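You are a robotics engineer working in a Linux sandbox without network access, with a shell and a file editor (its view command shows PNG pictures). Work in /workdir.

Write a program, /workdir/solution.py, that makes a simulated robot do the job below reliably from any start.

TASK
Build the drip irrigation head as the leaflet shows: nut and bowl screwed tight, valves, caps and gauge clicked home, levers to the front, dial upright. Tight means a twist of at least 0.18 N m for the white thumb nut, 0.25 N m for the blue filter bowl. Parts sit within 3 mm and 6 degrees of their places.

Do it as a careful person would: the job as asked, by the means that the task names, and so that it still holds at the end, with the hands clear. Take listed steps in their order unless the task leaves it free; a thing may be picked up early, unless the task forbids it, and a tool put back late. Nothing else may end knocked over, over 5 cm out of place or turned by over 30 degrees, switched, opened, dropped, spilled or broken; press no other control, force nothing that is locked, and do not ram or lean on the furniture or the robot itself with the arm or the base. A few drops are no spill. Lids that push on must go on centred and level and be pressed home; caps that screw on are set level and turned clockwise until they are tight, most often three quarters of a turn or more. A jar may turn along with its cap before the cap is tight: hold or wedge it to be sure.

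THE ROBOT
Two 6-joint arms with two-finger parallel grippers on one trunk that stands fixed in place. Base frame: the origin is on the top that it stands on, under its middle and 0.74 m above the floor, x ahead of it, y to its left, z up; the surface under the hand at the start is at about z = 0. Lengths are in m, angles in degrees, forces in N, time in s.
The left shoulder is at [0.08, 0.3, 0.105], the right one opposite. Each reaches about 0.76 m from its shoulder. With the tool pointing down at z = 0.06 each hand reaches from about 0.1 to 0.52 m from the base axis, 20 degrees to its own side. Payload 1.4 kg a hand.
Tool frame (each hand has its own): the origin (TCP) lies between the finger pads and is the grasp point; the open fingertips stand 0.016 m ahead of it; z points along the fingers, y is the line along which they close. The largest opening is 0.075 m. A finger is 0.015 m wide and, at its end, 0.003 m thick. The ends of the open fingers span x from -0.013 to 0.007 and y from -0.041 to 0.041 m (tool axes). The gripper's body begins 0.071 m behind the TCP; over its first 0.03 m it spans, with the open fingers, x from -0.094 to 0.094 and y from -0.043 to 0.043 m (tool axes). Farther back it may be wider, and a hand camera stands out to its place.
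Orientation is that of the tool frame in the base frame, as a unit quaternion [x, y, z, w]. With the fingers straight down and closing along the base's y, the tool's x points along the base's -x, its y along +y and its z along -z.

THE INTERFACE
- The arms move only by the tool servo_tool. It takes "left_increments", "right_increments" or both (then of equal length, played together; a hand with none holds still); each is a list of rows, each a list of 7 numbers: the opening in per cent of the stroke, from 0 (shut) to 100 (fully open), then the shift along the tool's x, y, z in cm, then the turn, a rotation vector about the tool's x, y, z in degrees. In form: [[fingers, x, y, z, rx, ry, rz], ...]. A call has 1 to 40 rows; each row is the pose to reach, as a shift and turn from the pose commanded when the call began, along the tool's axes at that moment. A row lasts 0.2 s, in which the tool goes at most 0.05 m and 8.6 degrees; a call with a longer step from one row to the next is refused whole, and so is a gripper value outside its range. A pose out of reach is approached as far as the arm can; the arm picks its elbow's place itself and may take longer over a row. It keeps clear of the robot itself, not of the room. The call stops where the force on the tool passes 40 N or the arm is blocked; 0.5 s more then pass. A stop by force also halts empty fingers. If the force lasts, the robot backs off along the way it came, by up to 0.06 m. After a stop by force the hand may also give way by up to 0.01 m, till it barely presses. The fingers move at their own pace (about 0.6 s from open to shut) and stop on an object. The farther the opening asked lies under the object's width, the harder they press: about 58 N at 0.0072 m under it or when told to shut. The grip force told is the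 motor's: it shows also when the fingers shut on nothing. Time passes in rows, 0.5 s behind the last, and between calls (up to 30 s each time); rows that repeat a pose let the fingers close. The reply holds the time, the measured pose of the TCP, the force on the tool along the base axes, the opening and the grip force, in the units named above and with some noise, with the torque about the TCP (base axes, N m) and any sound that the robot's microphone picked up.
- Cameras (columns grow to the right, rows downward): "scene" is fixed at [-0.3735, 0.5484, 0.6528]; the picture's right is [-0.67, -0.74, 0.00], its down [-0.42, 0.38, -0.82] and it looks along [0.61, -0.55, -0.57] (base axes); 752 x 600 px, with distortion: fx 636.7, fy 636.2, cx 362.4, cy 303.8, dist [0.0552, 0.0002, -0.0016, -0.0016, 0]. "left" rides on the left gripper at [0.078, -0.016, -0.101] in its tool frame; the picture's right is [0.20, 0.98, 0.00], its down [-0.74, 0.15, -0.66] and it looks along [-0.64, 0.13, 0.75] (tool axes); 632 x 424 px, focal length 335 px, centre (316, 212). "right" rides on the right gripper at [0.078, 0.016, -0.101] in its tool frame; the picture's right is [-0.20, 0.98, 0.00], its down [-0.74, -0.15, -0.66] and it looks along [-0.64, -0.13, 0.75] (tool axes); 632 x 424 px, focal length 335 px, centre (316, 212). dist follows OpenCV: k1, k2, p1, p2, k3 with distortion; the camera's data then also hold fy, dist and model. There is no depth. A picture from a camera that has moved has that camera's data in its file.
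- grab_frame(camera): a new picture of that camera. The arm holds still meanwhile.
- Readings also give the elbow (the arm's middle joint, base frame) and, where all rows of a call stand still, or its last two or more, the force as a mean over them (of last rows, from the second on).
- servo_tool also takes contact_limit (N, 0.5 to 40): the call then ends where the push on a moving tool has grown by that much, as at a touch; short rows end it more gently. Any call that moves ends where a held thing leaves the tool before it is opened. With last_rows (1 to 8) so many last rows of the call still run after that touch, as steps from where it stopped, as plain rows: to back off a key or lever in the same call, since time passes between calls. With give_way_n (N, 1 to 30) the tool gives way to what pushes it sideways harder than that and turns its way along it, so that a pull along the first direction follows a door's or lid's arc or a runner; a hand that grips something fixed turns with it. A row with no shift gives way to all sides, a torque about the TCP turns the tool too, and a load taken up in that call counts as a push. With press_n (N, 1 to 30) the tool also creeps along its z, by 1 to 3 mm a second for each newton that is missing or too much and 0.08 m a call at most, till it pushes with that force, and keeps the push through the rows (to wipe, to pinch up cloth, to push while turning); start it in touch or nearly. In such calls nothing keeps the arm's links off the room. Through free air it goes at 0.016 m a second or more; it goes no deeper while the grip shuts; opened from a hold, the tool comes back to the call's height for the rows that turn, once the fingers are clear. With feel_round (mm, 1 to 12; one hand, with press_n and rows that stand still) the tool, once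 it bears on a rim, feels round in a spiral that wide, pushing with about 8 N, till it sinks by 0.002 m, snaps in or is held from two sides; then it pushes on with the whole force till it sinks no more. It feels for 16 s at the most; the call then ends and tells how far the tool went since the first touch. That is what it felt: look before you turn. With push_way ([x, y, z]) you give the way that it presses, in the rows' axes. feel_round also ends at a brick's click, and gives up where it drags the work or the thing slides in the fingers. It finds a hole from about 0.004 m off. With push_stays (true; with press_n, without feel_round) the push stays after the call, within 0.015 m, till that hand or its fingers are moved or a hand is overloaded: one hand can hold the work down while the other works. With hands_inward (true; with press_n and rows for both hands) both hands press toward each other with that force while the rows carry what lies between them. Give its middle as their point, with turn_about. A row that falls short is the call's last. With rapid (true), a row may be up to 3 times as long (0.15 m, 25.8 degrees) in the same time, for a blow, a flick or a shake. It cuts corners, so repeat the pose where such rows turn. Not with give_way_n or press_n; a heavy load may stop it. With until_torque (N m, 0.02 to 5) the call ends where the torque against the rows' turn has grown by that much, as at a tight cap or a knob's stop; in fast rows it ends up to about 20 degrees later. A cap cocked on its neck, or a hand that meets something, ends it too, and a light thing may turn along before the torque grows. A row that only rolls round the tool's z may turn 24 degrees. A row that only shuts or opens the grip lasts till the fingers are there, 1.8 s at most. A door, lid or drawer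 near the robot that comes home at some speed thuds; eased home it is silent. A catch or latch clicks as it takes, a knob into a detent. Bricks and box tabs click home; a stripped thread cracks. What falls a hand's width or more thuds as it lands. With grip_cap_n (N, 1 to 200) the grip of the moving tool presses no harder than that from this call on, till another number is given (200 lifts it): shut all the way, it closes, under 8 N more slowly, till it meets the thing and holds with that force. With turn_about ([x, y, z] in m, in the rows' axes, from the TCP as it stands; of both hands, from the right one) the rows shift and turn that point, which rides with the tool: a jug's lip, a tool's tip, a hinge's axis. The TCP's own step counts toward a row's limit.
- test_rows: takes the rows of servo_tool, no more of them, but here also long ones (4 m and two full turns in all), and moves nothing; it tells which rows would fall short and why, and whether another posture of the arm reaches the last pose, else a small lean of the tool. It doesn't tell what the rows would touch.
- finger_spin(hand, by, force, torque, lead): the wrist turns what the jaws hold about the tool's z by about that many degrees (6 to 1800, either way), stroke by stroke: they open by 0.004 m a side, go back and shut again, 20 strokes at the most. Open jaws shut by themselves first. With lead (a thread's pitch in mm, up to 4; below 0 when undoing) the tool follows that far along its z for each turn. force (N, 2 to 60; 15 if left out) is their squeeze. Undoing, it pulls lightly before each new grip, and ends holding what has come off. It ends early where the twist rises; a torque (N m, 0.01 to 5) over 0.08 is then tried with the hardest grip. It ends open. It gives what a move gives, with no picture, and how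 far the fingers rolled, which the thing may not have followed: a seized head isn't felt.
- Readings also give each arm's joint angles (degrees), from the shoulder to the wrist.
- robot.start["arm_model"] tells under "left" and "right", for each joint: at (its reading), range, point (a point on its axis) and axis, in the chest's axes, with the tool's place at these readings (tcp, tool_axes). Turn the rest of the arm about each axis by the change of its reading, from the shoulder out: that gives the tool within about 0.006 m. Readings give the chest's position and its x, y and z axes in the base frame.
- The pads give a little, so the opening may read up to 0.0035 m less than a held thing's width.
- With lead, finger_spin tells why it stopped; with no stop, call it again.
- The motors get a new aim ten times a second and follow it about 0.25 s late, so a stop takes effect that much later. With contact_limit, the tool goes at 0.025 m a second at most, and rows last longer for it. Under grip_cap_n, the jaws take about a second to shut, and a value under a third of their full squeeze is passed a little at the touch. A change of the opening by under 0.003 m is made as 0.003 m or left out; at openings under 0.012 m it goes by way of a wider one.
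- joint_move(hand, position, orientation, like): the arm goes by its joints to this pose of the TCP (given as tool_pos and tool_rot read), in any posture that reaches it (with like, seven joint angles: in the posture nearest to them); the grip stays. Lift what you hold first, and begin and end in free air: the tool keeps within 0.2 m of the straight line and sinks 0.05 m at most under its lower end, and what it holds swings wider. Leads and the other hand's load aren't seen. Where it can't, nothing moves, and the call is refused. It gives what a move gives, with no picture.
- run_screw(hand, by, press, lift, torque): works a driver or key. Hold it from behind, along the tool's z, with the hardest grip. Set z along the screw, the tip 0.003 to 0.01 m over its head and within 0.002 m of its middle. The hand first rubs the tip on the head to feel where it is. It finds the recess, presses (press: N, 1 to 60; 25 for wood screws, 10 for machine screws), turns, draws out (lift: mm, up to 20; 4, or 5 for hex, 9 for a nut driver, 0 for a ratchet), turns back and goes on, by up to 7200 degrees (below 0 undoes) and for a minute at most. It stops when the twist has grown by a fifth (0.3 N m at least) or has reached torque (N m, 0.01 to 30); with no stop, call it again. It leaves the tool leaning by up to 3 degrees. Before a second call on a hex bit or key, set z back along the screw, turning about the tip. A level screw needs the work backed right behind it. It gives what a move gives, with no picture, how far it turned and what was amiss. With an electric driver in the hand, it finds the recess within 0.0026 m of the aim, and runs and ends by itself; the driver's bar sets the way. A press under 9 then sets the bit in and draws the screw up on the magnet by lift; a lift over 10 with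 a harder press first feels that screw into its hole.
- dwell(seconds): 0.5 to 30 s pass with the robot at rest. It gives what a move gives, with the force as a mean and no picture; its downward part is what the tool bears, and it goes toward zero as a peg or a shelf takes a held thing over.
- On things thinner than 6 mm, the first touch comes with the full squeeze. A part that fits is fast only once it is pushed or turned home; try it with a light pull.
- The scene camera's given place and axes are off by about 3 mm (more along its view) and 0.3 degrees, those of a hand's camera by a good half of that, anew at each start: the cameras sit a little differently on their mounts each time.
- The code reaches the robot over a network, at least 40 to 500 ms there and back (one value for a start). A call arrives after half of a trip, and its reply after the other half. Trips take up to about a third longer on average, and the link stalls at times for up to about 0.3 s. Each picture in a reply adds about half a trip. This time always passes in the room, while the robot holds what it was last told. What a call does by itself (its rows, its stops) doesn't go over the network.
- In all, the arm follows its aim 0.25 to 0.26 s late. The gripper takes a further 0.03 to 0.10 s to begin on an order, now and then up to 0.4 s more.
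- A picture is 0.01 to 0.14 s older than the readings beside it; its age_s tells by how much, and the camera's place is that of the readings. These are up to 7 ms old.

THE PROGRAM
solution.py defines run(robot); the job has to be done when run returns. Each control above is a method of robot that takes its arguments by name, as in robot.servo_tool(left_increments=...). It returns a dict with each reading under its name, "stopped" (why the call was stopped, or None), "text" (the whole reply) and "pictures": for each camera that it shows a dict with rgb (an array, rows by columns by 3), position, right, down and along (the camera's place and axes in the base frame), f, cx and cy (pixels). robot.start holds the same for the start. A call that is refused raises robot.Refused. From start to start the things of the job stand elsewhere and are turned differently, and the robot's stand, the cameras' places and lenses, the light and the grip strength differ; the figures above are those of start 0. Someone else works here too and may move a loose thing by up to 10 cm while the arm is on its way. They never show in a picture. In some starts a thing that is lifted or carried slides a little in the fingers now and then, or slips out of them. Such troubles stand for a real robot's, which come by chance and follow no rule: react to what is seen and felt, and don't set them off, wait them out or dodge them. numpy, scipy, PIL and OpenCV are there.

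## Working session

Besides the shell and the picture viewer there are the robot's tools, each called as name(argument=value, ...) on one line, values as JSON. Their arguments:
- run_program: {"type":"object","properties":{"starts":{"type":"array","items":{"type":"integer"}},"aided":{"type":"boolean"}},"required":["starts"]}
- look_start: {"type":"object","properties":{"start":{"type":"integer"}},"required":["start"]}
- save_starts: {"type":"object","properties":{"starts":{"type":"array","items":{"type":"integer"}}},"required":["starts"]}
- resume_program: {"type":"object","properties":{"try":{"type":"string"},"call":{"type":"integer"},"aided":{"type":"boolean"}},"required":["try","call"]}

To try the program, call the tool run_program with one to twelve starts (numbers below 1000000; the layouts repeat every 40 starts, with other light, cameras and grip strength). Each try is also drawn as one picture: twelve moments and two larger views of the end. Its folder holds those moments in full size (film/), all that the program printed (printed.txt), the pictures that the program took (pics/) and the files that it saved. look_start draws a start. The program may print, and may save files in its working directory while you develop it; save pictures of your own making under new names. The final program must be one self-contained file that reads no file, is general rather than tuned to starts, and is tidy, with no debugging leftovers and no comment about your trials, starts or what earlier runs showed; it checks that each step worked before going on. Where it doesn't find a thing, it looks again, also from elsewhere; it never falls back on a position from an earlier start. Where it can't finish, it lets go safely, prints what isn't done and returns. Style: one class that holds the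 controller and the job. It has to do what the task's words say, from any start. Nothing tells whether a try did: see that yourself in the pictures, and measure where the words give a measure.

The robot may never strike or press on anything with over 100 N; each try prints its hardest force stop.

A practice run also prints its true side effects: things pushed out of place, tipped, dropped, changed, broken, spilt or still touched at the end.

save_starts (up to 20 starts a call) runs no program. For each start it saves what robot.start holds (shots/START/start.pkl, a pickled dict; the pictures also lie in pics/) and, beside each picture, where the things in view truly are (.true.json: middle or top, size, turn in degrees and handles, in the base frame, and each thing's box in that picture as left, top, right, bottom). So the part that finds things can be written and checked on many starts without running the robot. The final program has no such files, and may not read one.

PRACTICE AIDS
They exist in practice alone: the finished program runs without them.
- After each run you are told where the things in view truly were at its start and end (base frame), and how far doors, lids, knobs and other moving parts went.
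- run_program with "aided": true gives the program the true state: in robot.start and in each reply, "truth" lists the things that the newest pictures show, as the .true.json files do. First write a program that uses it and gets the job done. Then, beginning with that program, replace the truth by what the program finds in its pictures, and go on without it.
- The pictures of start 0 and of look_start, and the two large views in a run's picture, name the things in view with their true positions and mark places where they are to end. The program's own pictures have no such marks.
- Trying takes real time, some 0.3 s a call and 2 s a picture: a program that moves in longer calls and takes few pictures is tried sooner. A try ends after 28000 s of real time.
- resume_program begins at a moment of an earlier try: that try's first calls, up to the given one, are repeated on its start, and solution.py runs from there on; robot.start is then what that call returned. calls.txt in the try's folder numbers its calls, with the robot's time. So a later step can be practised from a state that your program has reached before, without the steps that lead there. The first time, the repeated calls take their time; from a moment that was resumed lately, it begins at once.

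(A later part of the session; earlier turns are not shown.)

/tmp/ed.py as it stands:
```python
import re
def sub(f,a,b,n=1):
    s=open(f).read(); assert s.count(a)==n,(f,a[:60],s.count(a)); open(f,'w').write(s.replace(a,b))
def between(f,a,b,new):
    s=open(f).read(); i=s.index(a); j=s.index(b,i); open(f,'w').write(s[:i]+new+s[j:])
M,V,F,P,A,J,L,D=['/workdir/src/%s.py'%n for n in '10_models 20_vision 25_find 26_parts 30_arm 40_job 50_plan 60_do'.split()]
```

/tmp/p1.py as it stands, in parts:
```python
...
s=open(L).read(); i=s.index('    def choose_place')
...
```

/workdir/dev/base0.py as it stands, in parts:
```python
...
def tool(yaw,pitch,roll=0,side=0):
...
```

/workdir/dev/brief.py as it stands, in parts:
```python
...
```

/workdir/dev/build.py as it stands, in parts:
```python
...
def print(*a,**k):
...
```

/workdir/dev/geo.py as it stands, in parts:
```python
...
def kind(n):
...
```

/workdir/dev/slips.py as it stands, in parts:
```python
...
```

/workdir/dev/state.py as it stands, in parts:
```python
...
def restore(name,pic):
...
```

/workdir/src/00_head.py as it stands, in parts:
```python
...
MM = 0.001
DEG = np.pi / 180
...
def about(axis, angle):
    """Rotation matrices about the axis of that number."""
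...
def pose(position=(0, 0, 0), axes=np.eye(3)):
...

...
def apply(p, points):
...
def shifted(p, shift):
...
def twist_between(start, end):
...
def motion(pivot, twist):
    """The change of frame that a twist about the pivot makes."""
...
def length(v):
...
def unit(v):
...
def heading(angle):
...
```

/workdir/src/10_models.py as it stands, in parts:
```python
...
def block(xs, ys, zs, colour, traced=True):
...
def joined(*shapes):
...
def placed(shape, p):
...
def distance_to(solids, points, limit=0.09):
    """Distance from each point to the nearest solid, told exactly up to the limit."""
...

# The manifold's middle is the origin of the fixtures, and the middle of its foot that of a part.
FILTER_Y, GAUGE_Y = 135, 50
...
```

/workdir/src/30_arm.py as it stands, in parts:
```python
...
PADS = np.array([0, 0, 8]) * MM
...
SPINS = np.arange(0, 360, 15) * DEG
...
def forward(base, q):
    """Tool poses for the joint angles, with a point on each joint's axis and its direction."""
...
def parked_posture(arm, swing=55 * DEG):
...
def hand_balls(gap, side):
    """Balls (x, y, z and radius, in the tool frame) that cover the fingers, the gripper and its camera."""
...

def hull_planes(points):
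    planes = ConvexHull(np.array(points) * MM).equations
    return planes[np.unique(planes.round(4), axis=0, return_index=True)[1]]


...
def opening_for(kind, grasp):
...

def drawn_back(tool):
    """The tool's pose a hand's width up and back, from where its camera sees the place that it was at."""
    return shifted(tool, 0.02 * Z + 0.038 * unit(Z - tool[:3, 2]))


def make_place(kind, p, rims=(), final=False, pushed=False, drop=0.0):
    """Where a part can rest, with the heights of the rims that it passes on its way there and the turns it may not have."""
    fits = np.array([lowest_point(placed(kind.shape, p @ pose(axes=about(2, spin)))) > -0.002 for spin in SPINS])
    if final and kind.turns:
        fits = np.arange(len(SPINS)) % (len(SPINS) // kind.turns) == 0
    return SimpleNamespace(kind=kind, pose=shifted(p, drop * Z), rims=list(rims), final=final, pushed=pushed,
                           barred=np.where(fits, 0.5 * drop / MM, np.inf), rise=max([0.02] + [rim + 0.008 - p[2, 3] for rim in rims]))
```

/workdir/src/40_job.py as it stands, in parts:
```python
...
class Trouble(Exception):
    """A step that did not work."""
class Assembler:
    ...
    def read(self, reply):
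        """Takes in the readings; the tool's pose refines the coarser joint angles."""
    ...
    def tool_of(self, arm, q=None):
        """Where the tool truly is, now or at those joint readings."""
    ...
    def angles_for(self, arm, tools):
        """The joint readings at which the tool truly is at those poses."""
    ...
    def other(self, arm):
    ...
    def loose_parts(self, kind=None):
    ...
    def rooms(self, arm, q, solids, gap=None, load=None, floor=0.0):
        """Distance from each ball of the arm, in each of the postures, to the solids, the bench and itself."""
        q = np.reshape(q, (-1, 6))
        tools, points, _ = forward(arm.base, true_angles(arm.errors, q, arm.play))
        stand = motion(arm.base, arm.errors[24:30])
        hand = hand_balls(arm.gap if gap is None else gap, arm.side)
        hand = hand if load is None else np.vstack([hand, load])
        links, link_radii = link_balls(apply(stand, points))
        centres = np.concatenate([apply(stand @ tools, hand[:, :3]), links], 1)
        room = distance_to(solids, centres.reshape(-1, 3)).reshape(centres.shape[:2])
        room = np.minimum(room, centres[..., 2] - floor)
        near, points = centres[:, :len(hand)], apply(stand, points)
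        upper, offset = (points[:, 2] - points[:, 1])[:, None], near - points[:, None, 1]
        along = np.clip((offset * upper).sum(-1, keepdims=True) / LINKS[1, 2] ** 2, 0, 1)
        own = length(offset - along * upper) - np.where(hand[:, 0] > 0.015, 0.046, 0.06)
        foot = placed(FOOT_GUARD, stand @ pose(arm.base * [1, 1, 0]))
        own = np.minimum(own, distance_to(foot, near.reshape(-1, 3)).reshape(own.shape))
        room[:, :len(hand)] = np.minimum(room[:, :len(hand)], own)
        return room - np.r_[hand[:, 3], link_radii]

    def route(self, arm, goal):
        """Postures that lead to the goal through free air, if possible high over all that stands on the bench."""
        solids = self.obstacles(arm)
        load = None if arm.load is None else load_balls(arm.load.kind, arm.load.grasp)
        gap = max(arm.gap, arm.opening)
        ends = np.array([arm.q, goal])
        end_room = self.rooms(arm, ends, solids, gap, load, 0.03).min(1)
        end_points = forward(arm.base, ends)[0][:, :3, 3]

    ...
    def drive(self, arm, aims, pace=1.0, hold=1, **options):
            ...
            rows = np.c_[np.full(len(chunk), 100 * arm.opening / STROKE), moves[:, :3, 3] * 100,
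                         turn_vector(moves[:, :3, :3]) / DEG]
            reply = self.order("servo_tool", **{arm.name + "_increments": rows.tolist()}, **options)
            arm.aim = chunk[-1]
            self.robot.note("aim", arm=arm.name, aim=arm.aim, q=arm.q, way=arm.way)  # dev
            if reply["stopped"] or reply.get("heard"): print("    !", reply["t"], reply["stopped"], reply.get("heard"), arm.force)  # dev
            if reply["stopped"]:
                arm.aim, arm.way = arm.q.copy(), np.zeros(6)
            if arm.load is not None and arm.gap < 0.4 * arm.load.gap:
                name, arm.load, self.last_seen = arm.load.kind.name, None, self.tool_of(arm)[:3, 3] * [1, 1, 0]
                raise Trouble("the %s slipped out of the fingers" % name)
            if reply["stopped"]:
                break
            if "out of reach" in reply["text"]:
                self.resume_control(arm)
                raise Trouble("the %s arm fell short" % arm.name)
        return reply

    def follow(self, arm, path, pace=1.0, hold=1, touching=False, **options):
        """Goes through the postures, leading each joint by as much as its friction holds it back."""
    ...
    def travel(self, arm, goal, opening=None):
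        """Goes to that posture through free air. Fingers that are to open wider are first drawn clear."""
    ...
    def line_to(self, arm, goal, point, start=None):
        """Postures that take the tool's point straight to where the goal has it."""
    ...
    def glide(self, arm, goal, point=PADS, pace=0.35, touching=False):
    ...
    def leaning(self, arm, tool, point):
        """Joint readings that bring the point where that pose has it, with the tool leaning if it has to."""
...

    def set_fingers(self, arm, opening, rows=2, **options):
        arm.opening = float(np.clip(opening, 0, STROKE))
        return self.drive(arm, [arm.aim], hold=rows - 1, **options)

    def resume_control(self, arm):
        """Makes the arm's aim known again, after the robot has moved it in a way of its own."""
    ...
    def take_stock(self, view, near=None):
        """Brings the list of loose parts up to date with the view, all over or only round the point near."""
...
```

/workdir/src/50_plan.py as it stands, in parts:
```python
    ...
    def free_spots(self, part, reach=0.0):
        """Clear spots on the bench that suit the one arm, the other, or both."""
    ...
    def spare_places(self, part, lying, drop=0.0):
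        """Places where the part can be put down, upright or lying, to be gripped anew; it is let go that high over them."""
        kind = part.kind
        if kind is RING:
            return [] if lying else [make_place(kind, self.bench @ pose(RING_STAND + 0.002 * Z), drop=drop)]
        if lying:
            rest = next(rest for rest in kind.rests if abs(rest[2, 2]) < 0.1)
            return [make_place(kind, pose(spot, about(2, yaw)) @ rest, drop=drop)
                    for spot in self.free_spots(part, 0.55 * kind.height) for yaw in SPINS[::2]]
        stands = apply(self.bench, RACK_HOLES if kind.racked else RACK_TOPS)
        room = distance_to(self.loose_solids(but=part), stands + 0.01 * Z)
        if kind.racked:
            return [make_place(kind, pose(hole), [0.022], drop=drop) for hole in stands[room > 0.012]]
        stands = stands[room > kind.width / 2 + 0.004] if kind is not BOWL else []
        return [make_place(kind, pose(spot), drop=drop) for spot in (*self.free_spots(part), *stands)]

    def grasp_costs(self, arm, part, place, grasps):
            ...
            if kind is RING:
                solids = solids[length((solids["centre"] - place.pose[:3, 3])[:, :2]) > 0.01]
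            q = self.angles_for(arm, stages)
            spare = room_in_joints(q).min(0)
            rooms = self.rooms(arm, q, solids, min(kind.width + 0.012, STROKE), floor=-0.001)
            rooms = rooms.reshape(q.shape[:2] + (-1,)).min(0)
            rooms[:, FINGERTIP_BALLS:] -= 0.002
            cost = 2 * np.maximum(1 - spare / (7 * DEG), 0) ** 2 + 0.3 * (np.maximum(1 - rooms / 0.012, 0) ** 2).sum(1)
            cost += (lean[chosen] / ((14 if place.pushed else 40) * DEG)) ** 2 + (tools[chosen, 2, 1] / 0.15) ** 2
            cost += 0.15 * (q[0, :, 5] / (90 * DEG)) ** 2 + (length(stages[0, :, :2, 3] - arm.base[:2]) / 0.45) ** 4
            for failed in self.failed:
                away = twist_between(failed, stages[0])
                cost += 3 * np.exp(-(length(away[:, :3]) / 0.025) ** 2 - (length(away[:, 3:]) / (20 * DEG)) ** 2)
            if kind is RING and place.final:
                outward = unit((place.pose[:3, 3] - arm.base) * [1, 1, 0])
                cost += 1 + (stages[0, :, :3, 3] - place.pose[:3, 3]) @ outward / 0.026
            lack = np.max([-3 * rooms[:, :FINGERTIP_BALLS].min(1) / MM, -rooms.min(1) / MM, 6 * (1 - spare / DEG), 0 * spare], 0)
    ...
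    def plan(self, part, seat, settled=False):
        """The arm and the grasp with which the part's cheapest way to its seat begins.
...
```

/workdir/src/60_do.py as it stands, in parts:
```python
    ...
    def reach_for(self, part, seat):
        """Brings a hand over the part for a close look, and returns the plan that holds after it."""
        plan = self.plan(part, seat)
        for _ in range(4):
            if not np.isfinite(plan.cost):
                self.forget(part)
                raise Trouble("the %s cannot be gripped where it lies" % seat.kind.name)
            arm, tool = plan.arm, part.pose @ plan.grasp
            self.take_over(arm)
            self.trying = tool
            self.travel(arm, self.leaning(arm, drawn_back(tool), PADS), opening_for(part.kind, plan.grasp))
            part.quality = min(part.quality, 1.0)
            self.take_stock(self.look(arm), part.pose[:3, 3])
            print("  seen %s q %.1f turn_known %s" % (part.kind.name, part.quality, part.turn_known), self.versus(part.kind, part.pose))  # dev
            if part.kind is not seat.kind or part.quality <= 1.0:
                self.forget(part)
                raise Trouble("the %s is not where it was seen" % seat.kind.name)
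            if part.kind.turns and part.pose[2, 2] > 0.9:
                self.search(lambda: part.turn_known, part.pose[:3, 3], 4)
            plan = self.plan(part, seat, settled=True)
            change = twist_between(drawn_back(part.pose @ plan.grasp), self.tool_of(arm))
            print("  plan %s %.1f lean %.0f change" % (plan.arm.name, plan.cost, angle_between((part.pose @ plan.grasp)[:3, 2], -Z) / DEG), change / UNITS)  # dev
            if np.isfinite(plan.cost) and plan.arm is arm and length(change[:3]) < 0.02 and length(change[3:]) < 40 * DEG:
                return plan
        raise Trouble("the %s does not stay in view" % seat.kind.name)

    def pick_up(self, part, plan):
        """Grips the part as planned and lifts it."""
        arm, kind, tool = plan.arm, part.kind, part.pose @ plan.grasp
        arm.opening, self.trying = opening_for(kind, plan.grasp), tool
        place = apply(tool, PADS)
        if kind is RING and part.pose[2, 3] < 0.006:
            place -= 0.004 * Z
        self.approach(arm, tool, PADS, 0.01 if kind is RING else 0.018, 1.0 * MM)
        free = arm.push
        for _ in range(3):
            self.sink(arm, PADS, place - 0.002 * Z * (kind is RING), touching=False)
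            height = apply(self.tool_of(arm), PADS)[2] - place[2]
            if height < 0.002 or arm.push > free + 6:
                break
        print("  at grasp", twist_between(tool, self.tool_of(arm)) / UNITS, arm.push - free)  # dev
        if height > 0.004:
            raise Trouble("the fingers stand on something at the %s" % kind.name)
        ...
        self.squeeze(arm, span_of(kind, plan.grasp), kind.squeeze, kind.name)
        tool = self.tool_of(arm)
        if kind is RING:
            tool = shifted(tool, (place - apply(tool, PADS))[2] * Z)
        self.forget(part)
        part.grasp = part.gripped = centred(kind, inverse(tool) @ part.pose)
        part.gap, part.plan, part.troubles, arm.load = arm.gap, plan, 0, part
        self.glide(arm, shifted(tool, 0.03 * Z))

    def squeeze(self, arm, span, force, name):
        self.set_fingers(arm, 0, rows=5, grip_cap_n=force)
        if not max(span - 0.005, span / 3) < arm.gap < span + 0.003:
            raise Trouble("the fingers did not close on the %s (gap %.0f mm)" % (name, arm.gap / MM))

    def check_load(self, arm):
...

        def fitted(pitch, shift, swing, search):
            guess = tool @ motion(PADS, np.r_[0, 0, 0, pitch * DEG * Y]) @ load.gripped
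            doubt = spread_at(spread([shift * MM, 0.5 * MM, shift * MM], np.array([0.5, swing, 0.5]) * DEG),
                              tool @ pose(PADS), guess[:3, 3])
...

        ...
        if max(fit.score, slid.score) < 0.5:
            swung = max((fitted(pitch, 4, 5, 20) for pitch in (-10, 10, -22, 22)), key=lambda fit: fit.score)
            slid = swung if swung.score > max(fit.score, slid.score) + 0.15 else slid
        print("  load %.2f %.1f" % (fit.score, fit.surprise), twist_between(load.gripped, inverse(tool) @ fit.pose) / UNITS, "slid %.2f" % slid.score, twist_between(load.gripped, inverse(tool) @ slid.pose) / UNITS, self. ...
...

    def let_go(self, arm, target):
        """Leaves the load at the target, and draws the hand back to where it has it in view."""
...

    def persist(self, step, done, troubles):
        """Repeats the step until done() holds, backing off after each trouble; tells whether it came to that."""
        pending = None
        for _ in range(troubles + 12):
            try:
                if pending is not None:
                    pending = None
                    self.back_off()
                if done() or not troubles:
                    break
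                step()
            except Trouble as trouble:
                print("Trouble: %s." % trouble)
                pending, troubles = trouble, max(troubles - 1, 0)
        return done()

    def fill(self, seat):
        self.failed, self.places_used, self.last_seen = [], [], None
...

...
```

```bash
cd /workdir; cat dev/state.py dev/lib.py dev/plan_test.py dev/barbt.py
```

```text
"""restore(run,pic): an Assembler as it was at that look, and the view"""
from ov import *
class R:
    def note(self,*a,**k): pass
def restore(name,pic):
    run=sorted(glob.glob(f'/workdir/runs/{name}*'),key=len)[0]; pics,L=runpics(run)
    r=R(); r.start=dict(L[0][2]); r.start['pictures']={c:loadpic(f'{run}/pics/000_{c}.png') for c in ('scene','left','right')}
    A=Assembler(r); A.versus=lambda *a:''
    f,c,last,i=[p for p in pics if int(os.path.basename(p[0]).split('_')[0])==pic][0]
    j=[k for k in range(i+1,i+3) if L[k][0]=='note:look'][0]; n=L[j][1]
    A.read(last)
    for arm in A.arms:
        for x in L[:j+1]:
            if x[0]=='note:look' and x[1]['arm']==arm.name and x[1]['sighting'] is not None:
                arm.sightings.append(x[1]['sighting'])
                if len(arm.sightings)<8: calibrate(arm)
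        if arm.sightings: calibrate(arm); calibrate(arm)
        arm.aim=arm.q.copy()
    A.bench,A.leaflet=n['bench'],n['leaflet']; A.make_seats()
    A.parts=[SimpleNamespace(kind=KN[k],pose=P,fitted=ft,quality=2.0,turn_known=True) for k,P,ft in n['parts']]
    for p in A.parts:
        if p.fitted: min((s for s in A.seats if s.kind is p.kind and not s.done),key=lambda s:length(s.pose[:3,3]-p.pose[:3,3])).done=True
    arm=A.busy=[a for a in A.arms if a.name==n['arm']][0]; arm.q,arm.play=n['q'],n['play']
    if n['load']:
        arm.load=SimpleNamespace(kind=KN[n['load'][0]],grasp=n['load'][1],gripped=n['load'][1],turn_known=True,troubles=0,fitted=False,quality=2.0,gap=arm.gap)
    v=view_of(f,n); v.robot=n['robot']; v.anchored=n['anchored']; A.truth=L[i][2].get('truth')
    return A,arm,v
import sys,glob,os
sys.path.insert(0,'/workdir/dev')
from util import *
_src=''.join(open(_f).read() for _f in sorted(glob.glob('/workdir/src/[0-8]*.py')))
_all='/tmp/all_%d.py'%(hash(_src)%7 if 0 else 0); open(_all,'w').write(_src)
exec(compile(_src,_all,'exec'))
def draw(view,edges,match=None,scale=2,img=None,col=None):
    im=img if img is not None else cv2.resize(np.clip(view.image*1.15,0,255).astype(np.uint8)[:,:,::-1],None,fx=scale,fy=scale,interpolation=cv2.INTER_CUBIC)
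    px=(project(view,edges.points)+0.5)*scale-0.5
    for k,p in enumerate(px):
        c=col or ((0,255,0) if match is None or match[k]>0.4 else (0,0,255))
        cv2.circle(im,(int(round(p[0]*16)),int(round(p[1]*16))),12,c,-1,cv2.LINE_AA,4)
    return im
def runlog(run):
    """yields (kind, kw, reply, png files) """
    L=pickle.load(open(run+'/log.pkl','rb'))
    return L
def runpics(run):
    """list of (png, camera, last readings, index in log)"""
    L=runlog(run); files=sorted(glob.glob(run+'/pics/*.png'),key=lambda f:int(os.path.basename(f).split('_')[0]))
    files=[f for f in files if not os.path.basename(f).startswith('000_')]
    out=[];k=0;last=None
    for i,(n,kw,r) in enumerate(L):
        if 't' in r: last=r
        if n=='grab_frame':
            if k<len(files): out.append((files[k],kw['camera'],last,i))
            k+=1
    return out,L
"""offline: plans every step of a layout from the true start poses"""
from data import *
import time
class R:
    def note(self,*a,**k): pass
def tilt(p): return np.degrees(np.arccos(np.clip(p[2,2],-1,1)))
def setup(s):
    r=R(); r.start=pickle.load(open(f'/workdir/shots/{s}/start.pkl','rb')); A=Assembler(r); A.bench=pose(origin(s)); A.make_seats()
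    lf=[t for t in truth(s) if 'leaflet' in t['name']]
    if lf:
        yaw=(lf[0]['yaw']+90)*DEG; A.leaflet=placed(LEAFLET,pose(np.array(lf[0]['centre'])*[1,1,0]-0.096*heading(yaw),about(2,yaw)))
    T=[]
    for t in truth(s):
        if kind_of(t) and not any(u['name']==t['name'] and length(np.array(u['centre'])-t['centre'])<0.012 for u in T): T.append(t)
    for t in T:
        k=kind_of(t); p=true_pose(t,k)
        if t['tilt']>20:
            rest=min(k.rests,key=lambda r:abs(tilt(r)-t['tilt'])); yaw=t['yaw']+(180 if k is HEAD else 90 if 'valve' in k.name else 0)
            p=pose(np.array(t['centre'])*[1,1,0],about(2,yaw*DEG))@rest
        A.parts.append(SimpleNamespace(kind=k,pose=p,fitted=False,quality=2,turn_known=True))
    for arm in A.arms: arm.q=parked_posture(arm)
    return A
def simulate(A,s,verbose=False):
    out=[]
    for seat in A.seats:
        c=A.loose_parts(seat.kind); w=seat.kind.name.split()[0][:4]
        if not c:
            A.parts.append(SimpleNamespace(kind=seat.kind,pose=seat.pose,fitted=True)); seat.done=True; out.append(w+':?'); continue
        part=min(c,key=lambda p:A.plan(p,seat).cost) if len(c)>1 else c[0]; txt=''; c0=None
        for hop in range(5):
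            pl=A.plan(part,seat); c0=pl.cost if c0 is None else c0
            if not np.isfinite(pl.cost): txt+='FAIL(t%.0f at %s)'%(tilt(part.pose),part.pose[:2,3].round(2)); break
            arm=pl.arm; A.busy=arm; part.grasp=inverse(pl.grasp); A.forget(part); arm.load=part
            place,target=(setattr(part,"plan",pl),A.choose_place(arm,False))[1]; arm.load=None; A.parts.append(part)
            txt+=arm.name[0].upper()+('' if place.final else 's' if place is seat.loose else 'r' if place.rims else 'b' if tilt(target)<5 else 'l')
            if verbose: print(w,arm.name,'lean %.0f -> %.0f'%(180-tilt(part.pose@pl.grasp),180-tilt(target@pl.grasp)),'cost %.1f'%pl.cost,target[:3,3].round(3))
            part.pose=target
            if place.final: break
        if len(txt)>1 or c0>9: out.append('%s:%s(%.0f)'%(w,txt,c0))
        part.pose=seat.pose; part.fitted=True; seat.done=True
    return ' '.join(o for o in out if not o.endswith('?'))
if __name__=='__main__':
    for s in map(int,sys.argv[1:]):
        t=time.time(); A=setup(s); n=len(A.parts); print(s,n,simulate(A,s,len(sys.argv)==2),'%.0fs'%(time.time()-t),flush=True)
from lib import *
B=pickle.load(open('barbs.pkl','rb'))
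for b in B: b['view'].image=b['view'].image.astype(np.float32)
angles=np.arange(0,360,1.5)*DEG
def dark(view,p):
    radius, height = lattice([6.8, 7.8, 8.8], [22.5, 24.5, 26.5, 28.5, 30.5]).T[:, :, None, None] * MM
    points = apply(p, radius * heading(angles + 45 * DEG) + height * Z)
    d = -np.log(sample(view.image, project(view, points)).mean(2) + 12).reshape(-1, 60).mean(0)
    return np.mean([np.roll(d, k) for k in range(-5, 6)], 0)
def flank(view,p,clip=0.15,hs=(22,23.5,25,26.5,28,29.5),inner=0.6,outer=2.8,sm=2):
    axes=apply(p,0.0078*heading(angles+45*DEG)+np.array(hs)[:,None,None]*MM*Z)
    across=unit(np.cross(p[:3,2],axes-view.pose[:3,3]))
    v=[np.log(sample(view.image,project(view,axes+k*MM*across))+12) for k in (-outer,-inner,inner,outer)]
    s=np.minimum(length(v[0]-v[1]),clip)+np.minimum(length(v[3]-v[2]),clip)
    d=s.reshape(-1,60).mean(0); return np.mean([np.roll(d,k) for k in range(-sm,sm+1)],0)
def ridge(view,p,clip=0.15,hs=(22,23.5,25,26.5,28,29.5),outer=2.8,sm=2,bias=0):
    axes=apply(p,0.0078*heading(angles+45*DEG)+np.array(hs)[:,None,None]*MM*Z)
    across=unit(np.cross(p[:3,2],axes-view.pose[:3,3]))
    l,m,r=[np.log(sample(view.image,project(view,axes+k*MM*across))+12) for k in (-outer,0,outer)]
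    s=np.sqrt(np.maximum(((l-m)*(r-m)).mean(-1),0)); s=np.minimum(s,clip)
    d=s.reshape(-1,60).mean(0); return np.mean([np.roll(d,k) for k in range(-sm,sm+1)],0)
def ev(name,f):
    R=[]
    for b in B:
        d=f(b['view'],b['pose']); best=angles[d.argmax()]
        R.append((abs(wrap(best,90*DEG))/DEG,d.max()-d[np.abs(wrap(angles[:60]-best,90*DEG))>22*DEG].max(),b['held'],b['z']>0.015 and b['z']<0.03 and not b['held']))
    R=np.array(R); bad=R[:,0]>6; thr=np.sort(R[bad,1])[::-1]
    s=name+' '
    for nm,m in (('free',(R[:,2]==0)&(R[:,3]==0)),('rack',R[:,3]==1),('held',R[:,2]==1)): s+='%s n%d med %.1f >4:%d >6:%d >12:%d | '%(nm,m.sum(),np.median(R[m,0]),(R[m,0]>4).sum(),(R[m,0]>6).sum(),(R[m,0]>12).sum())
    print(s,'bad leads',thr[:5].round(3),'lead pct',np.percentile(R[:,1],[5,15,50]).round(3)); return R
if __name__=='__main__':
    ev('dark',dark); ev('flank',flank); ev('flank.3',lambda v,p:flank(v,p,0.3)); ev('ridge',ridge); ev('ridge.3',lambda v,p:ridge(v,p,0.3)); ev('ridge.08',lambda v,p:ridge(v,p,0.08))
    ev('ridge+dark',lambda v,p:ridge(v,p)+0.2*dark(v,p))
```

```bash
cd /workdir/dev; export OMP_NUM_THREADS=1; cat selffit.py; python3 -c "
import numpy as np
N=['cam',82,-19,-117,42,'tip',-2,39,-9,37,'knu',-2,52,-58,37,'body',-53,25,-67,63,'motor',-44,-130,50,'wrist',50,'fore',50,'box',12,80,50,'upper',20,'mast',30,80,'beam',10,'ofore',20,'ohand',40]
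names=[]
for v in N:
    if isinstance(v,str): nm=v
    else: names.append(nm)
names=np.array(names); x=np.load('/tmp/self2.npy'); print({str(n):x[names==n].round(0).tolist() for n in dict.fromkeys(names)})"; grep -n "FOOT_GUARD\|rooms(" ../src/*.py | cut -c1-170
```

```text
from selfd import *
from scipy.optimize import least_squares
def prep(ds,back):
    Q=np.array([(d['qs'][d['row']-back]+d['qs'][d['row']-back-1])/2 if d['row'] else d['qs'][-1] for d in ds])
    base=np.array([d['base'] for d in ds]); side=np.array([1 if d['arm']=='left' else -1 for d in ds])
    tool,pts,ways=forward(np.zeros(3),Q); tool[:,:3,3]+=base; pts=pts+base[:,None]
    ob=np.array([d['obase'] for d in ds]); _,op,ow=forward(np.zeros(3),np.array([d['other'] for d in ds])); op=op+ob[:,None]
    return dict(R=tool[:,:3,:3],p=tool[:,:3,3]/MM,pts=pts/MM,ways=ways,side=side,base=base/MM,ob=ob/MM,op=op/MM,ow=ow)
def seg(c,a,b):
    a,b=a[:,None],b[:,None]; t=np.clip(((c-a)*(b-a)).sum(-1)/((b-a)**2).sum(-1),0,1); return length(c-a-t[...,None]*(b-a))
def box(c,mid,half):
    e=np.abs(c-mid[:,None])-half; return length(np.maximum(e,0))+np.minimum(e.max(-1),0)
def cyl(c,mid,r,top):
    e=np.stack([length((c-mid[:,None])[...,:2])-r,c[...,2]-top],-1); return length(np.maximum(e,0))+np.minimum(e.max(-1),0)
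H0=np.array([[80,-16,-104,25],[50,-11,-108,15],[0,30,5,8],[0,-30,5,8],[-20,35,-40,18],[-20,-35,-40,18],[-80,28,-80,20],[-80,-28,-80,20],[-10,40,-80,20],[-10,-40,-80,20],[-44,0,-130,40],[-44,0,-166,45]],float)
S0=np.array([45,110,30, 46,100, 45,20, 42, 55,100,30, 50])
def dist(x,P,mode):
    H=x[:-len(S0)].reshape(-1,4); s=x[-len(S0):]
    loc=np.repeat(H[None,:,:3],len(P['p']),0); loc[:,:2,1]*=P['side'][:,None]
    c=P['p'][:,None]+np.einsum('nij,nkj->nki',P['R'],loc); out=[]
    for base,pts,ways in ((P['base'],P['pts'],P['ways']),)+(((P['ob'],P['op'],P['ow']),) if mode else ()):
        foot=base*[1,1,0]
        out+=[box(c,foot,s[:3]),cyl(c,foot,s[3],s[4]),seg(c,pts[:,1]-s[6]*ways[:,1],pts[:,1]+s[6]*ways[:,1])-s[5],seg(c,pts[:,1],pts[:,2])-s[7]]
    if mode:
        z=0*P['base']; out+=[cyl(c,z,s[8],s[9]),seg(c,z+[0,0,70],z+[-300,0,750])-s[10]]
    return np.stack(out,-1)-H[:,3][None,:,None]
def smin(d,T):
    d=d.reshape(len(d),-1); m=d.min(1); return m-T*np.log(np.exp(-(d-m[:,None])/T).sum(1)) if T else m
if __name__=='__main__':
    seed=int(sys.argv[1]); rng=np.random.default_rng(seed)
    B=[d for d in D if d['mode']=='own' and d['why']=='body']; F=[d for d in D if d['mode']=='own' and d['why']=='free']
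    PB,PE,PF=prep(B,0),prep([d for d in B if d['row']>16],6),prep(F,0)
    x0=np.r_[H0.ravel(),S0]; x=x0+rng.normal(0,5 if seed else 0,len(x0))
    for T in (4,2,1,0.3):
        f=lambda x:np.r_[smin(dist(x,PB,0),T),np.minimum(smin(dist(x,PE,0),T),0),np.minimum(smin(dist(x,PF,0),T),0),0.02*(x-x0)]
        x=least_squares(f,x,loss='soft_l1',f_scale=2,max_nfev=25,x_scale=5,diff_step=None).x
    d=dist(x,PB,0); r=smin(d,0)
    print(seed,'pct',np.percentile(r,[0,2,10,30,50,70,90,98,100]).round(1),'free',np.percentile(smin(dist(x,PF,0),0),[0,2,10]).round(1))
    k=d.reshape(len(d),-1).argmin(1); print(x[:-len(S0)].reshape(-1,4).round(0).astype(int).tolist(),x[-len(S0):].round(0)); print(np.bincount(k//4,minlength=12),np.bincount(k%4))
    np.save('/tmp/self%d.npy'%seed,x)
{'cam': [83.0, -19.0, -116.0, 40.0], 'tip': [-8.0, 35.0, -14.0, 43.0], 'knu': [-3.0, 52.0, -61.0, 39.0], 'body': [-58.0, 33.0, -64.0, 58.0], 'motor': [6.0, -137.0, 37.0], 'wrist': [79.0], 'fore': [60.0], 'box': [13.0, 83.0, 50.0], 'upper': [21.0], 'mast': [27.0, 42.0], 'beam': [8.0], 'ofore': [64.0], 'ohand': [40.0]}
../src/10_models.py:158:FOOT_GUARD = block((-45, 45), (-110, 110), (0, 60), "black", False)
../src/40_job.py:129:    def rooms(self, arm, q, solids, gap=None, load=None, floor=0.0):
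../src/40_job.py:144:        foot = placed(FOOT_GUARD, stand @ pose(arm.base * [1, 1, 0]))
../src/40_job.py:155:        end_room = self.rooms(arm, ends, solids, gap, load, 0.03).min(1)
../src/40_job.py:166:            return max((wanted - self.rooms(arm, steps, solids, gap, load, 0.03).min(1)).max(),
../src/40_job.py:250:            if any(self.rooms(arm, arm.q, self.obstacles(arm), gap).min() < 0.004 for gap in gaps):
../src/40_job.py:397:        keep = self.rooms(arm, q, self.obstacles(arm, parked=True), STROKE).min(1) > 0.03
../src/40_job.py:414:        cramped = (room_in_joints(q) < 3 * DEG) | (self.rooms(arm, q, self.obstacles(arm), STROKE).min(1) < 0.008)
../src/50_plan.py:75:            rooms = self.rooms(arm, q, solids, min(kind.width + 0.012, STROKE), floor=-0.001)
```

```bash
cd /workdir; cat > /tmp/e1.py <<'EOF'
exec(open('/tmp/ed.py').read())
sub(M,'''FOOT_GUARD = block((-45, 45), (-110, 110), (0, 60), "black", False)\n''','')
sub(M,'''# The manifold's middle is the origin''','''def distance_to_line(start, end, points):
    way, offset = (end - start)[..., None, :], points - start[..., None, :]
    share = np.clip((offset * way).sum(-1) / length(way) ** 2, 0, 1)
    return length(offset - share[..., None] * way)


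# The manifold's middle is the origin''')
sub(A,'''def hull_planes(points):''','''def guard_room(arm, other, q, gap):
    """How far the postures lie from those that the robot refuses, as it keeps clear of itself in a coarse way."""
    tools, points, _ = forward(arm.base, q)
    half = gap / 2 / MM
    hand = [(x, sign * y, z, r) for x, y, z, r in ((-8, half - 2.5, -14, 43), (-3, half + 14.5, -61, 39), (-58, 33, -64, 58))
            for sign in (-1, 1)]
    hand = np.array(hand + [(83, -19 * arm.side, -116, 40)]) * MM
    centres = np.concatenate([apply(tools, hand[:, :3]), points[:, 3:5], points[:, 2:4].mean(1, keepdims=True)], 1)
    feet = joined(*[placed(block((-13, 13), (-83, 83), (-50, 50), "black"), pose(one.base * [1, 1, 0])) for one in (arm, other)])
    mast = arm.base * [-1, 0, 0] + 0.06 * X, np.array([-0.3, 0, 0.75])
    parked = forward(other.base, parked_posture(other))[1]
    room = np.min([distance_to(feet, centres.reshape(-1, 3), 0.13).reshape(len(q), -1),
                   distance_to_line(mast[0], mast[0] + 0.03 * Z, centres) - 0.027,
                   distance_to_line(mast[0] + 0.07 * Z, mast[1], centres) - 0.012,
                   distance_to_line(parked[1], parked[2], centres) - 0.032,
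                   distance_to_line(parked[2], parked[4], centres) - 0.08], 0) - np.r_[hand[:, 3], 0.06, 0.079, 0.06]
    own = distance_to_line(points[:, 1], points[:, 2], centres[:, :len(hand)]) - 0.021 - hand[:, 3]
    wrist_out = ((points[:, 4] - arm.base) * heading(q[:, 0])).sum(1)
    return np.min([room.min(1), own.min(1), wrist_out - 0.05], 0) - 0.004


def hull_planes(points):''')
between(J,'''        near, points = centres[:, :len(hand)], apply(stand, points)''','''    def route(''','''        upper = apply(stand, points[:, 1]), apply(stand, points[:, 2])
        room[:, :len(hand)] = np.minimum(room[:, :len(hand)], distance_to_line(*upper, centres[:, :len(hand)]) - 0.03)
        return np.c_[room - np.r_[hand[:, 3], link_radii], guard_room(arm, self.other(arm), q, gap) + 0.002]

''')
sub(J,'''        hand = hand_balls(arm.gap if gap is None else gap, arm.side)
        hand = hand if load is None else np.vstack([hand, load])
''','''        hand = hand_balls(gap, arm.side) if load is None else np.vstack([hand_balls(gap, arm.side), load])
''')
sub(J,'''solids, gap=None, load=None, floor=0.0):''','''solids, gap, load=None, floor=0.0):''')
sub(A,'''    mast = arm.base * [-1, 0, 0] + 0.06 * X, np.array([-0.3, 0, 0.75])\n''','')
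sub(A,'''distance_to_line(mast[0], mast[0] + 0.03 * Z, centres) - 0.027,
                   distance_to_line(mast[0] + 0.07 * Z, mast[1], centres) - 0.012,''','''distance_to_line(0 * Z, 0.03 * Z, centres) - 0.027,
                   distance_to_line(0.07 * Z, 0.75 * Z - 0.3 * X, centres) - 0.012,''')
EOF
python3 /tmp/e1.py; cd dev; export OMP_NUM_THREADS=1; cat > /tmp/g1.py <<'EOF'
import sys; sys.path.insert(0,'/workdir/dev')
from selfd import *
for mode in ('own','mast'):
  for why in ('body','other','free'):
    v=[]
    for d in D:
        if d['mode']==mode and d['why']==why:
            arm=SimpleNamespace(base=d['base'],side=1 if d['arm']=='left' else -1); o=SimpleNamespace(base=d['obase'],side=-arm.side)
            q=d['qs'][d['row'] if d['row'] else -1]; v.append(guard_room(arm,o,q[None],0.075)[0]/MM)
    if v: print(mode,why,len(v),np.percentile(v,[0,2,10,30,50,70,90,98,100]).round(1))
print({tuple(np.round(d['base'],3)) for d in D})
EOF
python3 /tmp/g1.py; python3 slips.py 030 2>&1 | tail -30; cd ..; python3 dev/slips.py 030 | cut -c1-200 | tail -40
```

```text
own body 1555 [-31.2 -12.   -9.3  -6.5  -5.   -3.4  -1.5   1.8  25.4]
own free 245 [-16.2 -11.2  -6.2  -1.9   0.9   4.4   8.1  14.7  30.6]
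mast body 499 [-25.8 -17.6 -13.3  -8.9  -6.6  -4.   -0.6   4.2  10.5]
mast other 8 [-24.7 -23.8 -20.2 -17.8 -15.4  -8.5  -7.2  -6.1  -5.8]
mast free 117 [-28.4 -23.6 -11.5  -5.8  -2.7   0.8   7.4  15.6  17.2]
{(np.float64(0.06), np.float64(0.3), np.float64(0.105)), (np.float64(0.06), np.float64(-0.3), np.float64(0.105))}
030_start107 t 630 call 9 after grip (24s), gap 34.8->0.0, z 146->145 left 
030_start84 t 1100 call 1 after grip (2s), gap 21.8->10.0, z 66->92  
030_start84 t 1114 call 8 after grip (16s), gap 10.0->0.0, z 66->126 left 
030_start95 t 1174 call 1 after grip (2s), gap 22.0->10.3, z 69->101  
030_start95 t 1180 call 3 after grip (8s), gap 10.3->0.0, z 69->191 left 
030_start107 t 630 call 9 after grip (24s), gap 34.8->0.0, z 146->145 left 
030_start84 t 1100 call 1 after grip (2s), gap 21.8->10.0, z 66->92  
030_start84 t 1114 call 8 after grip (16s), gap 10.0->0.0, z 66->126 left 
030_start95 t 1174 call 1 after grip (2s), gap 22.0->10.3, z 69->101  
030_start95 t 1180 call 3 after grip (8s), gap 10.3->0.0, z 69->191 left 
```

```bash
cd /workdir; cat > /tmp/e2.py <<'EOF'
exec(open('/tmp/ed.py').read())
sub(A,'wrist_out - 0.05], 0) - 0.004','wrist_out - 0.05], 0) - 0.002')
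sub(J,'guard_room(arm, self.other(arm), q, gap) + 0.002]','guard_room(arm, self.other(arm), q, gap)]')
sub(J,'''"""Distance from each ball of the arm, in each of the postures, to the solids, the bench and itself."""''',
 '''"""Distance from each ball of the arm, in each of the postures, to the solids, the bench and itself.

        The last column holds the room that the robot's own guard leaves.
        """''')
between(A,'def drawn_back(tool):','def make_place(','')
sub(J,'''    def set_fingers(self''','''    def drawn_back(self, arm, tool):
        """The tool's pose a hand's width up and back, from where its camera sees the place that it was at."""
        aside = np.vstack([0 * Z] + [far * heading(SPINS[::3]) for far in (0.008, 0.016, 0.028)])
        tools = shifted(tool, 0.02 * Z + 0.038 * unit(Z - tool[:3, 2]) + aside)
        room = guard_room(arm, self.other(arm), self.angles_for(arm, tools), arm.opening)
        return tools[np.argmax(np.minimum(room, 0.008) - 0.2 * length(aside))]

    def set_fingers(self''')
sub(D,'''            self.travel(arm, self.leaning(arm, drawn_back(tool), PADS), opening_for(part.kind, plan.grasp))''','''            self.travel(arm, self.leaning(arm, self.drawn_back(arm, tool), PADS), opening_for(part.kind, plan.grasp))''')
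sub(D,'twist_between(drawn_back(part.pose @ plan.grasp), self.tool_of(arm))','twist_between(self.drawn_back(arm, part.pose @ plan.grasp), self.tool_of(arm))')
sub(D,'''        tool = self.tool_of(arm)
        path = self.line_to(arm, shifted(tool, 0.02 * Z), PADS)
        self.follow(arm, path + self.line_to(arm, drawn_back(tool), PADS, shifted(tool, 0.02 * Z)), 0.4, 2, touching=True)''',
'''        tool = self.tool_of(arm)
        above = shifted(tool, 0.02 * Z)
        path = self.line_to(arm, above, PADS) + self.line_to(arm, self.drawn_back(arm, tool), PADS, above)
        self.follow(arm, path, 0.4, 2, touching=True)''')
sub(L,'''            cost += (lean[chosen] /''','''            cost += 3 * np.maximum(1 - rooms[:, -1] / 0.012, 0) ** 2
            cost += (lean[chosen] /''')
# falling short
sub(J,'''            if "out of reach" in reply["text"]:
                self.resume_control(arm)''','''            if "out of reach" in reply["text"]:
                self.failed += [self.trying] * 2 * (self.trying is not None)
                self.resume_control(arm)''')
between(D,'''    def persist(self''','''    def fill(self''','''    def persist(self, step, done, troubles):
        """Repeats the step until done() holds, backing off after each trouble; tells whether it came to that."""
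        action = step
        for _ in range(2 * troubles + 12):
            try:
                if action is step and (done() or troubles <= 0):
                    break
                action()
                action = step
            except Trouble as trouble:
                print("Trouble: %s." % trouble)
                troubles -= action is step
                action = self.back_off if action is step else step
        return done()

''')
# slides
sub(J,'arm.gap < 0.4 * arm.load.gap','arm.gap < min(0.4 * arm.load.gap, 0.006)')
sub(D,'''        self.glide(arm, shifted(tool, 0.03 * Z))

''','''        self.glide(arm, shifted(tool, 0.03 * Z))
        if abs(arm.gap - part.gap) > 0.003:
            self.glide(arm, tool, touching=True)
            self.let_go(arm, part.pose)
            raise Trouble("the %s slid through the fingers" % kind.name)

''')
sub(D,'''        def fitted(pitch, shift, swing, search):
            guess = tool @ motion(PADS, np.r_[0, 0, 0, pitch * DEG * Y]) @ load.gripped
''','''        def fitted(pitch, shift, swing, search, sunk=0):
            guess = tool @ motion(PADS, np.r_[0, 0, 0, pitch * DEG * Y]) @ load.gripped @ pose(-sunk * MM * Z)
''')
sub(D,'''            swung = max((fitted(pitch, 4, 5, 20) for pitch in (-10, 10, -22, 22)), key=lambda fit: fit.score)
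''','''            far = [fitted(pitch, 4, 5, 20) for pitch in (-10, 10, -22, 22)]
            far += [fitted(0, 4, 2, 20, sunk) for sunk in (14, 24) if load.kind.height > 0.06]
            swung = max(far, key=lambda fit: fit.score)
''')
# leaning rests of the gauge
sub(L,'''            rest = next(rest for rest in kind.rests if abs(rest[2, 2]) < 0.1)
            return [make_place(kind, pose(spot, about(2, yaw)) @ rest, drop=drop)
                    for spot in self.free_spots(part, 0.55 * kind.height) for yaw in SPINS[::2]]''','''            rests = {round(rest[2, 2], 1): rest for rest in kind.rests[::-1] if abs(rest[2, 2]) < 0.6}
            return [make_place(kind, pose(spot, about(2, yaw)) @ rest, drop=drop) for rest in rests.values()
                    for spot in self.free_spots(part, 0.55 * kind.height) for yaw in SPINS[::2]]''')
EOF
python3 /tmp/e2.py; grep -n "drawn_back" src/*.py dev/*.py | cut -c1-150; cd dev; export OMP_NUM_THREADS=1; timeout 570 python3 plan_test.py 2 22 23 28 36 38 15 4 23
```

```text
src/40_job.py:330:    def drawn_back(self, arm, tool):
src/60_do.py:25:            self.travel(arm, self.leaning(arm, self.drawn_back(arm, tool), PADS), opening_for(part.kind, plan.grasp))
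src/60_do.py:35:            change = twist_between(self.drawn_back(arm, part.pose @ plan.grasp), self.tool_of(arm))
src/60_do.py:116:        path = self.line_to(arm, above, PADS) + self.line_to(arm, self.drawn_back(arm, tool), PADS, above)
2 16 head:RbR(9) head:RlRbR(18) 17s
22 15 head:RbR(9) head:RlRbR(20) 17s
23 16 head:RbR(9) head:RlRbR(14) head:RlRbR(14) 29s
28 15 head:RlRbR(19) 15s
36 16 head:RbR(9) head:RlRbR(17) 19s
38 16 bowl:LlL(8) head:RlRbR(14) head:RbR(31) 18s
15 16 gaug:L(11) head:LlLbL(15) 12s
4 16 gaug:RlR(10) 9s
23 16 head:RbR(9) head:RlRbR(14) head:RlRbR(14) 30s
```

```bash
cd /workdir; python3 dev/brief.py 030 108 'head#1' 60 | cut -c1-170 | tail -45; cd dev; export OMP_NUM_THREADS=1; ls ../runs | grep 030 | head -3; ls ../runs/030_start108*/pics | tail -3
```

```text
at grasp [-3.2 -0.1 -1.4 -0.3 0.6 0.9] -0.3
load 0.61 0.6 [0.0 0.2 -0.2 -0.2 0.1 0] s0.6 T[1 1 -0] y0 t2 z 123
to final [272.6 -87.6 102] lean 0
load 0.70 0.6 [0.1 0.2 -0.3 -0.1 0.1 -0.0] s0.7 T[1 1 -1] y-1 t2 z 112
over rim 112 [-0.7 0.7 10.3 1.9 -0.5 -1.0]
sunk 0 [-1.2 1.3 6.2 0.8 -1.2 -0.0] 7.2 T[-1 1 7] y0 t2 z 108
! 1230.0 None snap [1.3 -0.1 24.5]
pushed 28 [1.3 -0.1 24.5] [270.1 -86.6 96.7] T[2 -1 3] y0 t1 z 100
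== head t 1237 cpu 38 wall 1587
seen head q 4.2 turn_known True T[0 -1 -1] y-119 t0 z 0
plan right 0.6 lean 0 change [-3.9 -1.8 -1.7 -1.0 0.2 -2.0]
at grasp [-0.2 -0.4 -1.2 -0.6 -0.4 -0.1] -0.8
load 0.69 1.1 [0.3 0.2 -0.0 -0.4 -0.3 0.1] s0.7 T[1 -0 -1] y-92 t1 z 127
to final [272.4 -139.6 102] lean 0
load 0.64 0.7 [0.2 0.3 0.1 -0.1 -0.3 0.1] s0.7 T[1 0 -1] y-92 t2 z 112
over rim 112 [0.3 0.3 11.3 1.4 -1.2 -3.0]
sunk 0 [-0.8 0.9 4.3 0.6 -0.6 -0.8] 7.5 T[1 0 5] y-90 t1 z 106
! 1271.7 None snap [0.4 -1.9 20]
pushed 20 [0.4 -1.9 20] [270.6 -139.0 98.7] T[2 -1 1] y-90 t0 z 100
== head t 1278 cpu 40 wall 1666
seen head q 4.2 turn_known True T[1 -0 -1] y-97 t0 z 0
plan right 0.6 lean 0 change [-2.7 0.2 -5.6 -0.4 1.0 -1.7]
at grasp [-0 1.2 -0.4 -0.3 -0.8 0.9] 0.6
load 0.73 1.0 [0.5 0.3 0.1 -0.3 0.2 0.0] s0.7 T[1 -0 -1] y-91 t1 z 124
to final [272.3 -191.6 102] lean 1
load 0.75 1.1 [0.5 0.3 0.1 -0.3 -0.3 0.1] s0.8 T[1 0 -1] y-94 t3 z 113
over rim 112 [-0.3 -0.1 13.1 1.9 -2.6 -2.4]
sunk 0 [-0.5 0.0 4.9 0.4 -1.1 -0.6] 6.5 T[0 -1 5] y-92 t1 z 107
! 1315.5 None snap [1.1 -0.7 19.7]
pushed 24 [1.1 -0.7 19.7] [270.8 -191.1 99.2] T[2 -1 1] y-91 t1 z 100
== head t 1322 cpu 41 wall 1760
Trouble: the head cannot be gripped where it lies.
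look right score 0.00 n 0 reach 6 surprise 0.0 moved [-0 0 0 0 0 0]
look right score 0.00 n 0 reach 6 surprise 0.0 moved [0 0 0 0 0 0]
look right score 0.00 n 4 reach 6 surprise 0.0 moved [0 0 0 0 0 0]
Trouble: the head cannot be gripped where it lies.
Trouble: the head cannot be gripped where it lies.
look right score 0.78 n 9 reach 6 surprise 0.6 moved [0 0 0 0 0 0]
Trouble: the head cannot be gripped where it lies.
look right score 0.91 n 43 reach 6 surprise 0.6 moved [-0 0 0 0 0 0]
look right score 0.00 n 0 reach 6 surprise 0.0 moved [0 0 0 0 0 0]
look right score 0.00 n 4 reach 6 surprise 0.0 moved [0 -0 0 0 0 0]
Trouble: the head cannot be gripped where it lies.
GAVE UP head
== end t 1380 cpu 47 wall 1804
030_start100
030_start102
030_start103
737_right.png
739_right.json
739_right.png
```

```bash
cd /workdir/dev; export OMP_NUM_THREADS=1; cat > /tmp/t1.py <<'EOF'
import sys; sys.path.insert(0,'/workdir/dev')
from state import *
for pic in (733,735,737,739):
  try: A,arm,v=restore('030_start108',pic)
  except Exception as e: print(pic,e); continue
  A.take_stock(v)
  for p in A.loose_parts():
    seat=[s for s in A.seats if not s.done][0]; pl=A.plan(p,seat); t=p.pose@pl.grasp
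    print(pic,p.kind.name,p.quality,p.pose[:3,3].round(3),p.pose[:3,2].round(2),'cost',pl.cost,pl.arm.name,t[:3,2].round(2),t[:3,0].round(2), guard_room(pl.arm,A.other(pl.arm),A.angles_for(pl.arm,t[None]),0.04))
EOF
python3 /tmp/t1.py; python3 ov.py /tmp/o.png 2 1 030_start108:737,739
```

```text
733 head 2.0 [ 0.047 -0.252  0.013] [-0.03 -1.   -0.01] cost inf left [-0.02 -1.    0.08] [-0.05 -0.08 -1.  ] [-0.0508]
735 head 2.0 [ 0.047 -0.252  0.013] [-0.03 -1.   -0.01] cost inf left [-0.02 -1.    0.08] [-0.05 -0.08 -1.  ] [-0.0508]
737 head 2.0 [ 0.047 -0.252  0.013] [-0.03 -1.   -0.01] cost inf left [-0.02 -1.    0.08] [-0.05 -0.08 -1.  ] [-0.0508]
739 head 2.0 [ 0.047 -0.252  0.013] [-0.03 -1.   -0.01] cost inf left [-0.02 -1.    0.08] [-0.05 -0.08 -1.  ] [-0.0508]
739 head 1.9996280614642248 [ 0.134 -0.342  0.012] [0.77 0.64 0.01] cost inf left [0.76 0.64 0.1 ] [ 0.09  0.05 -0.99] [-0.0258]
```

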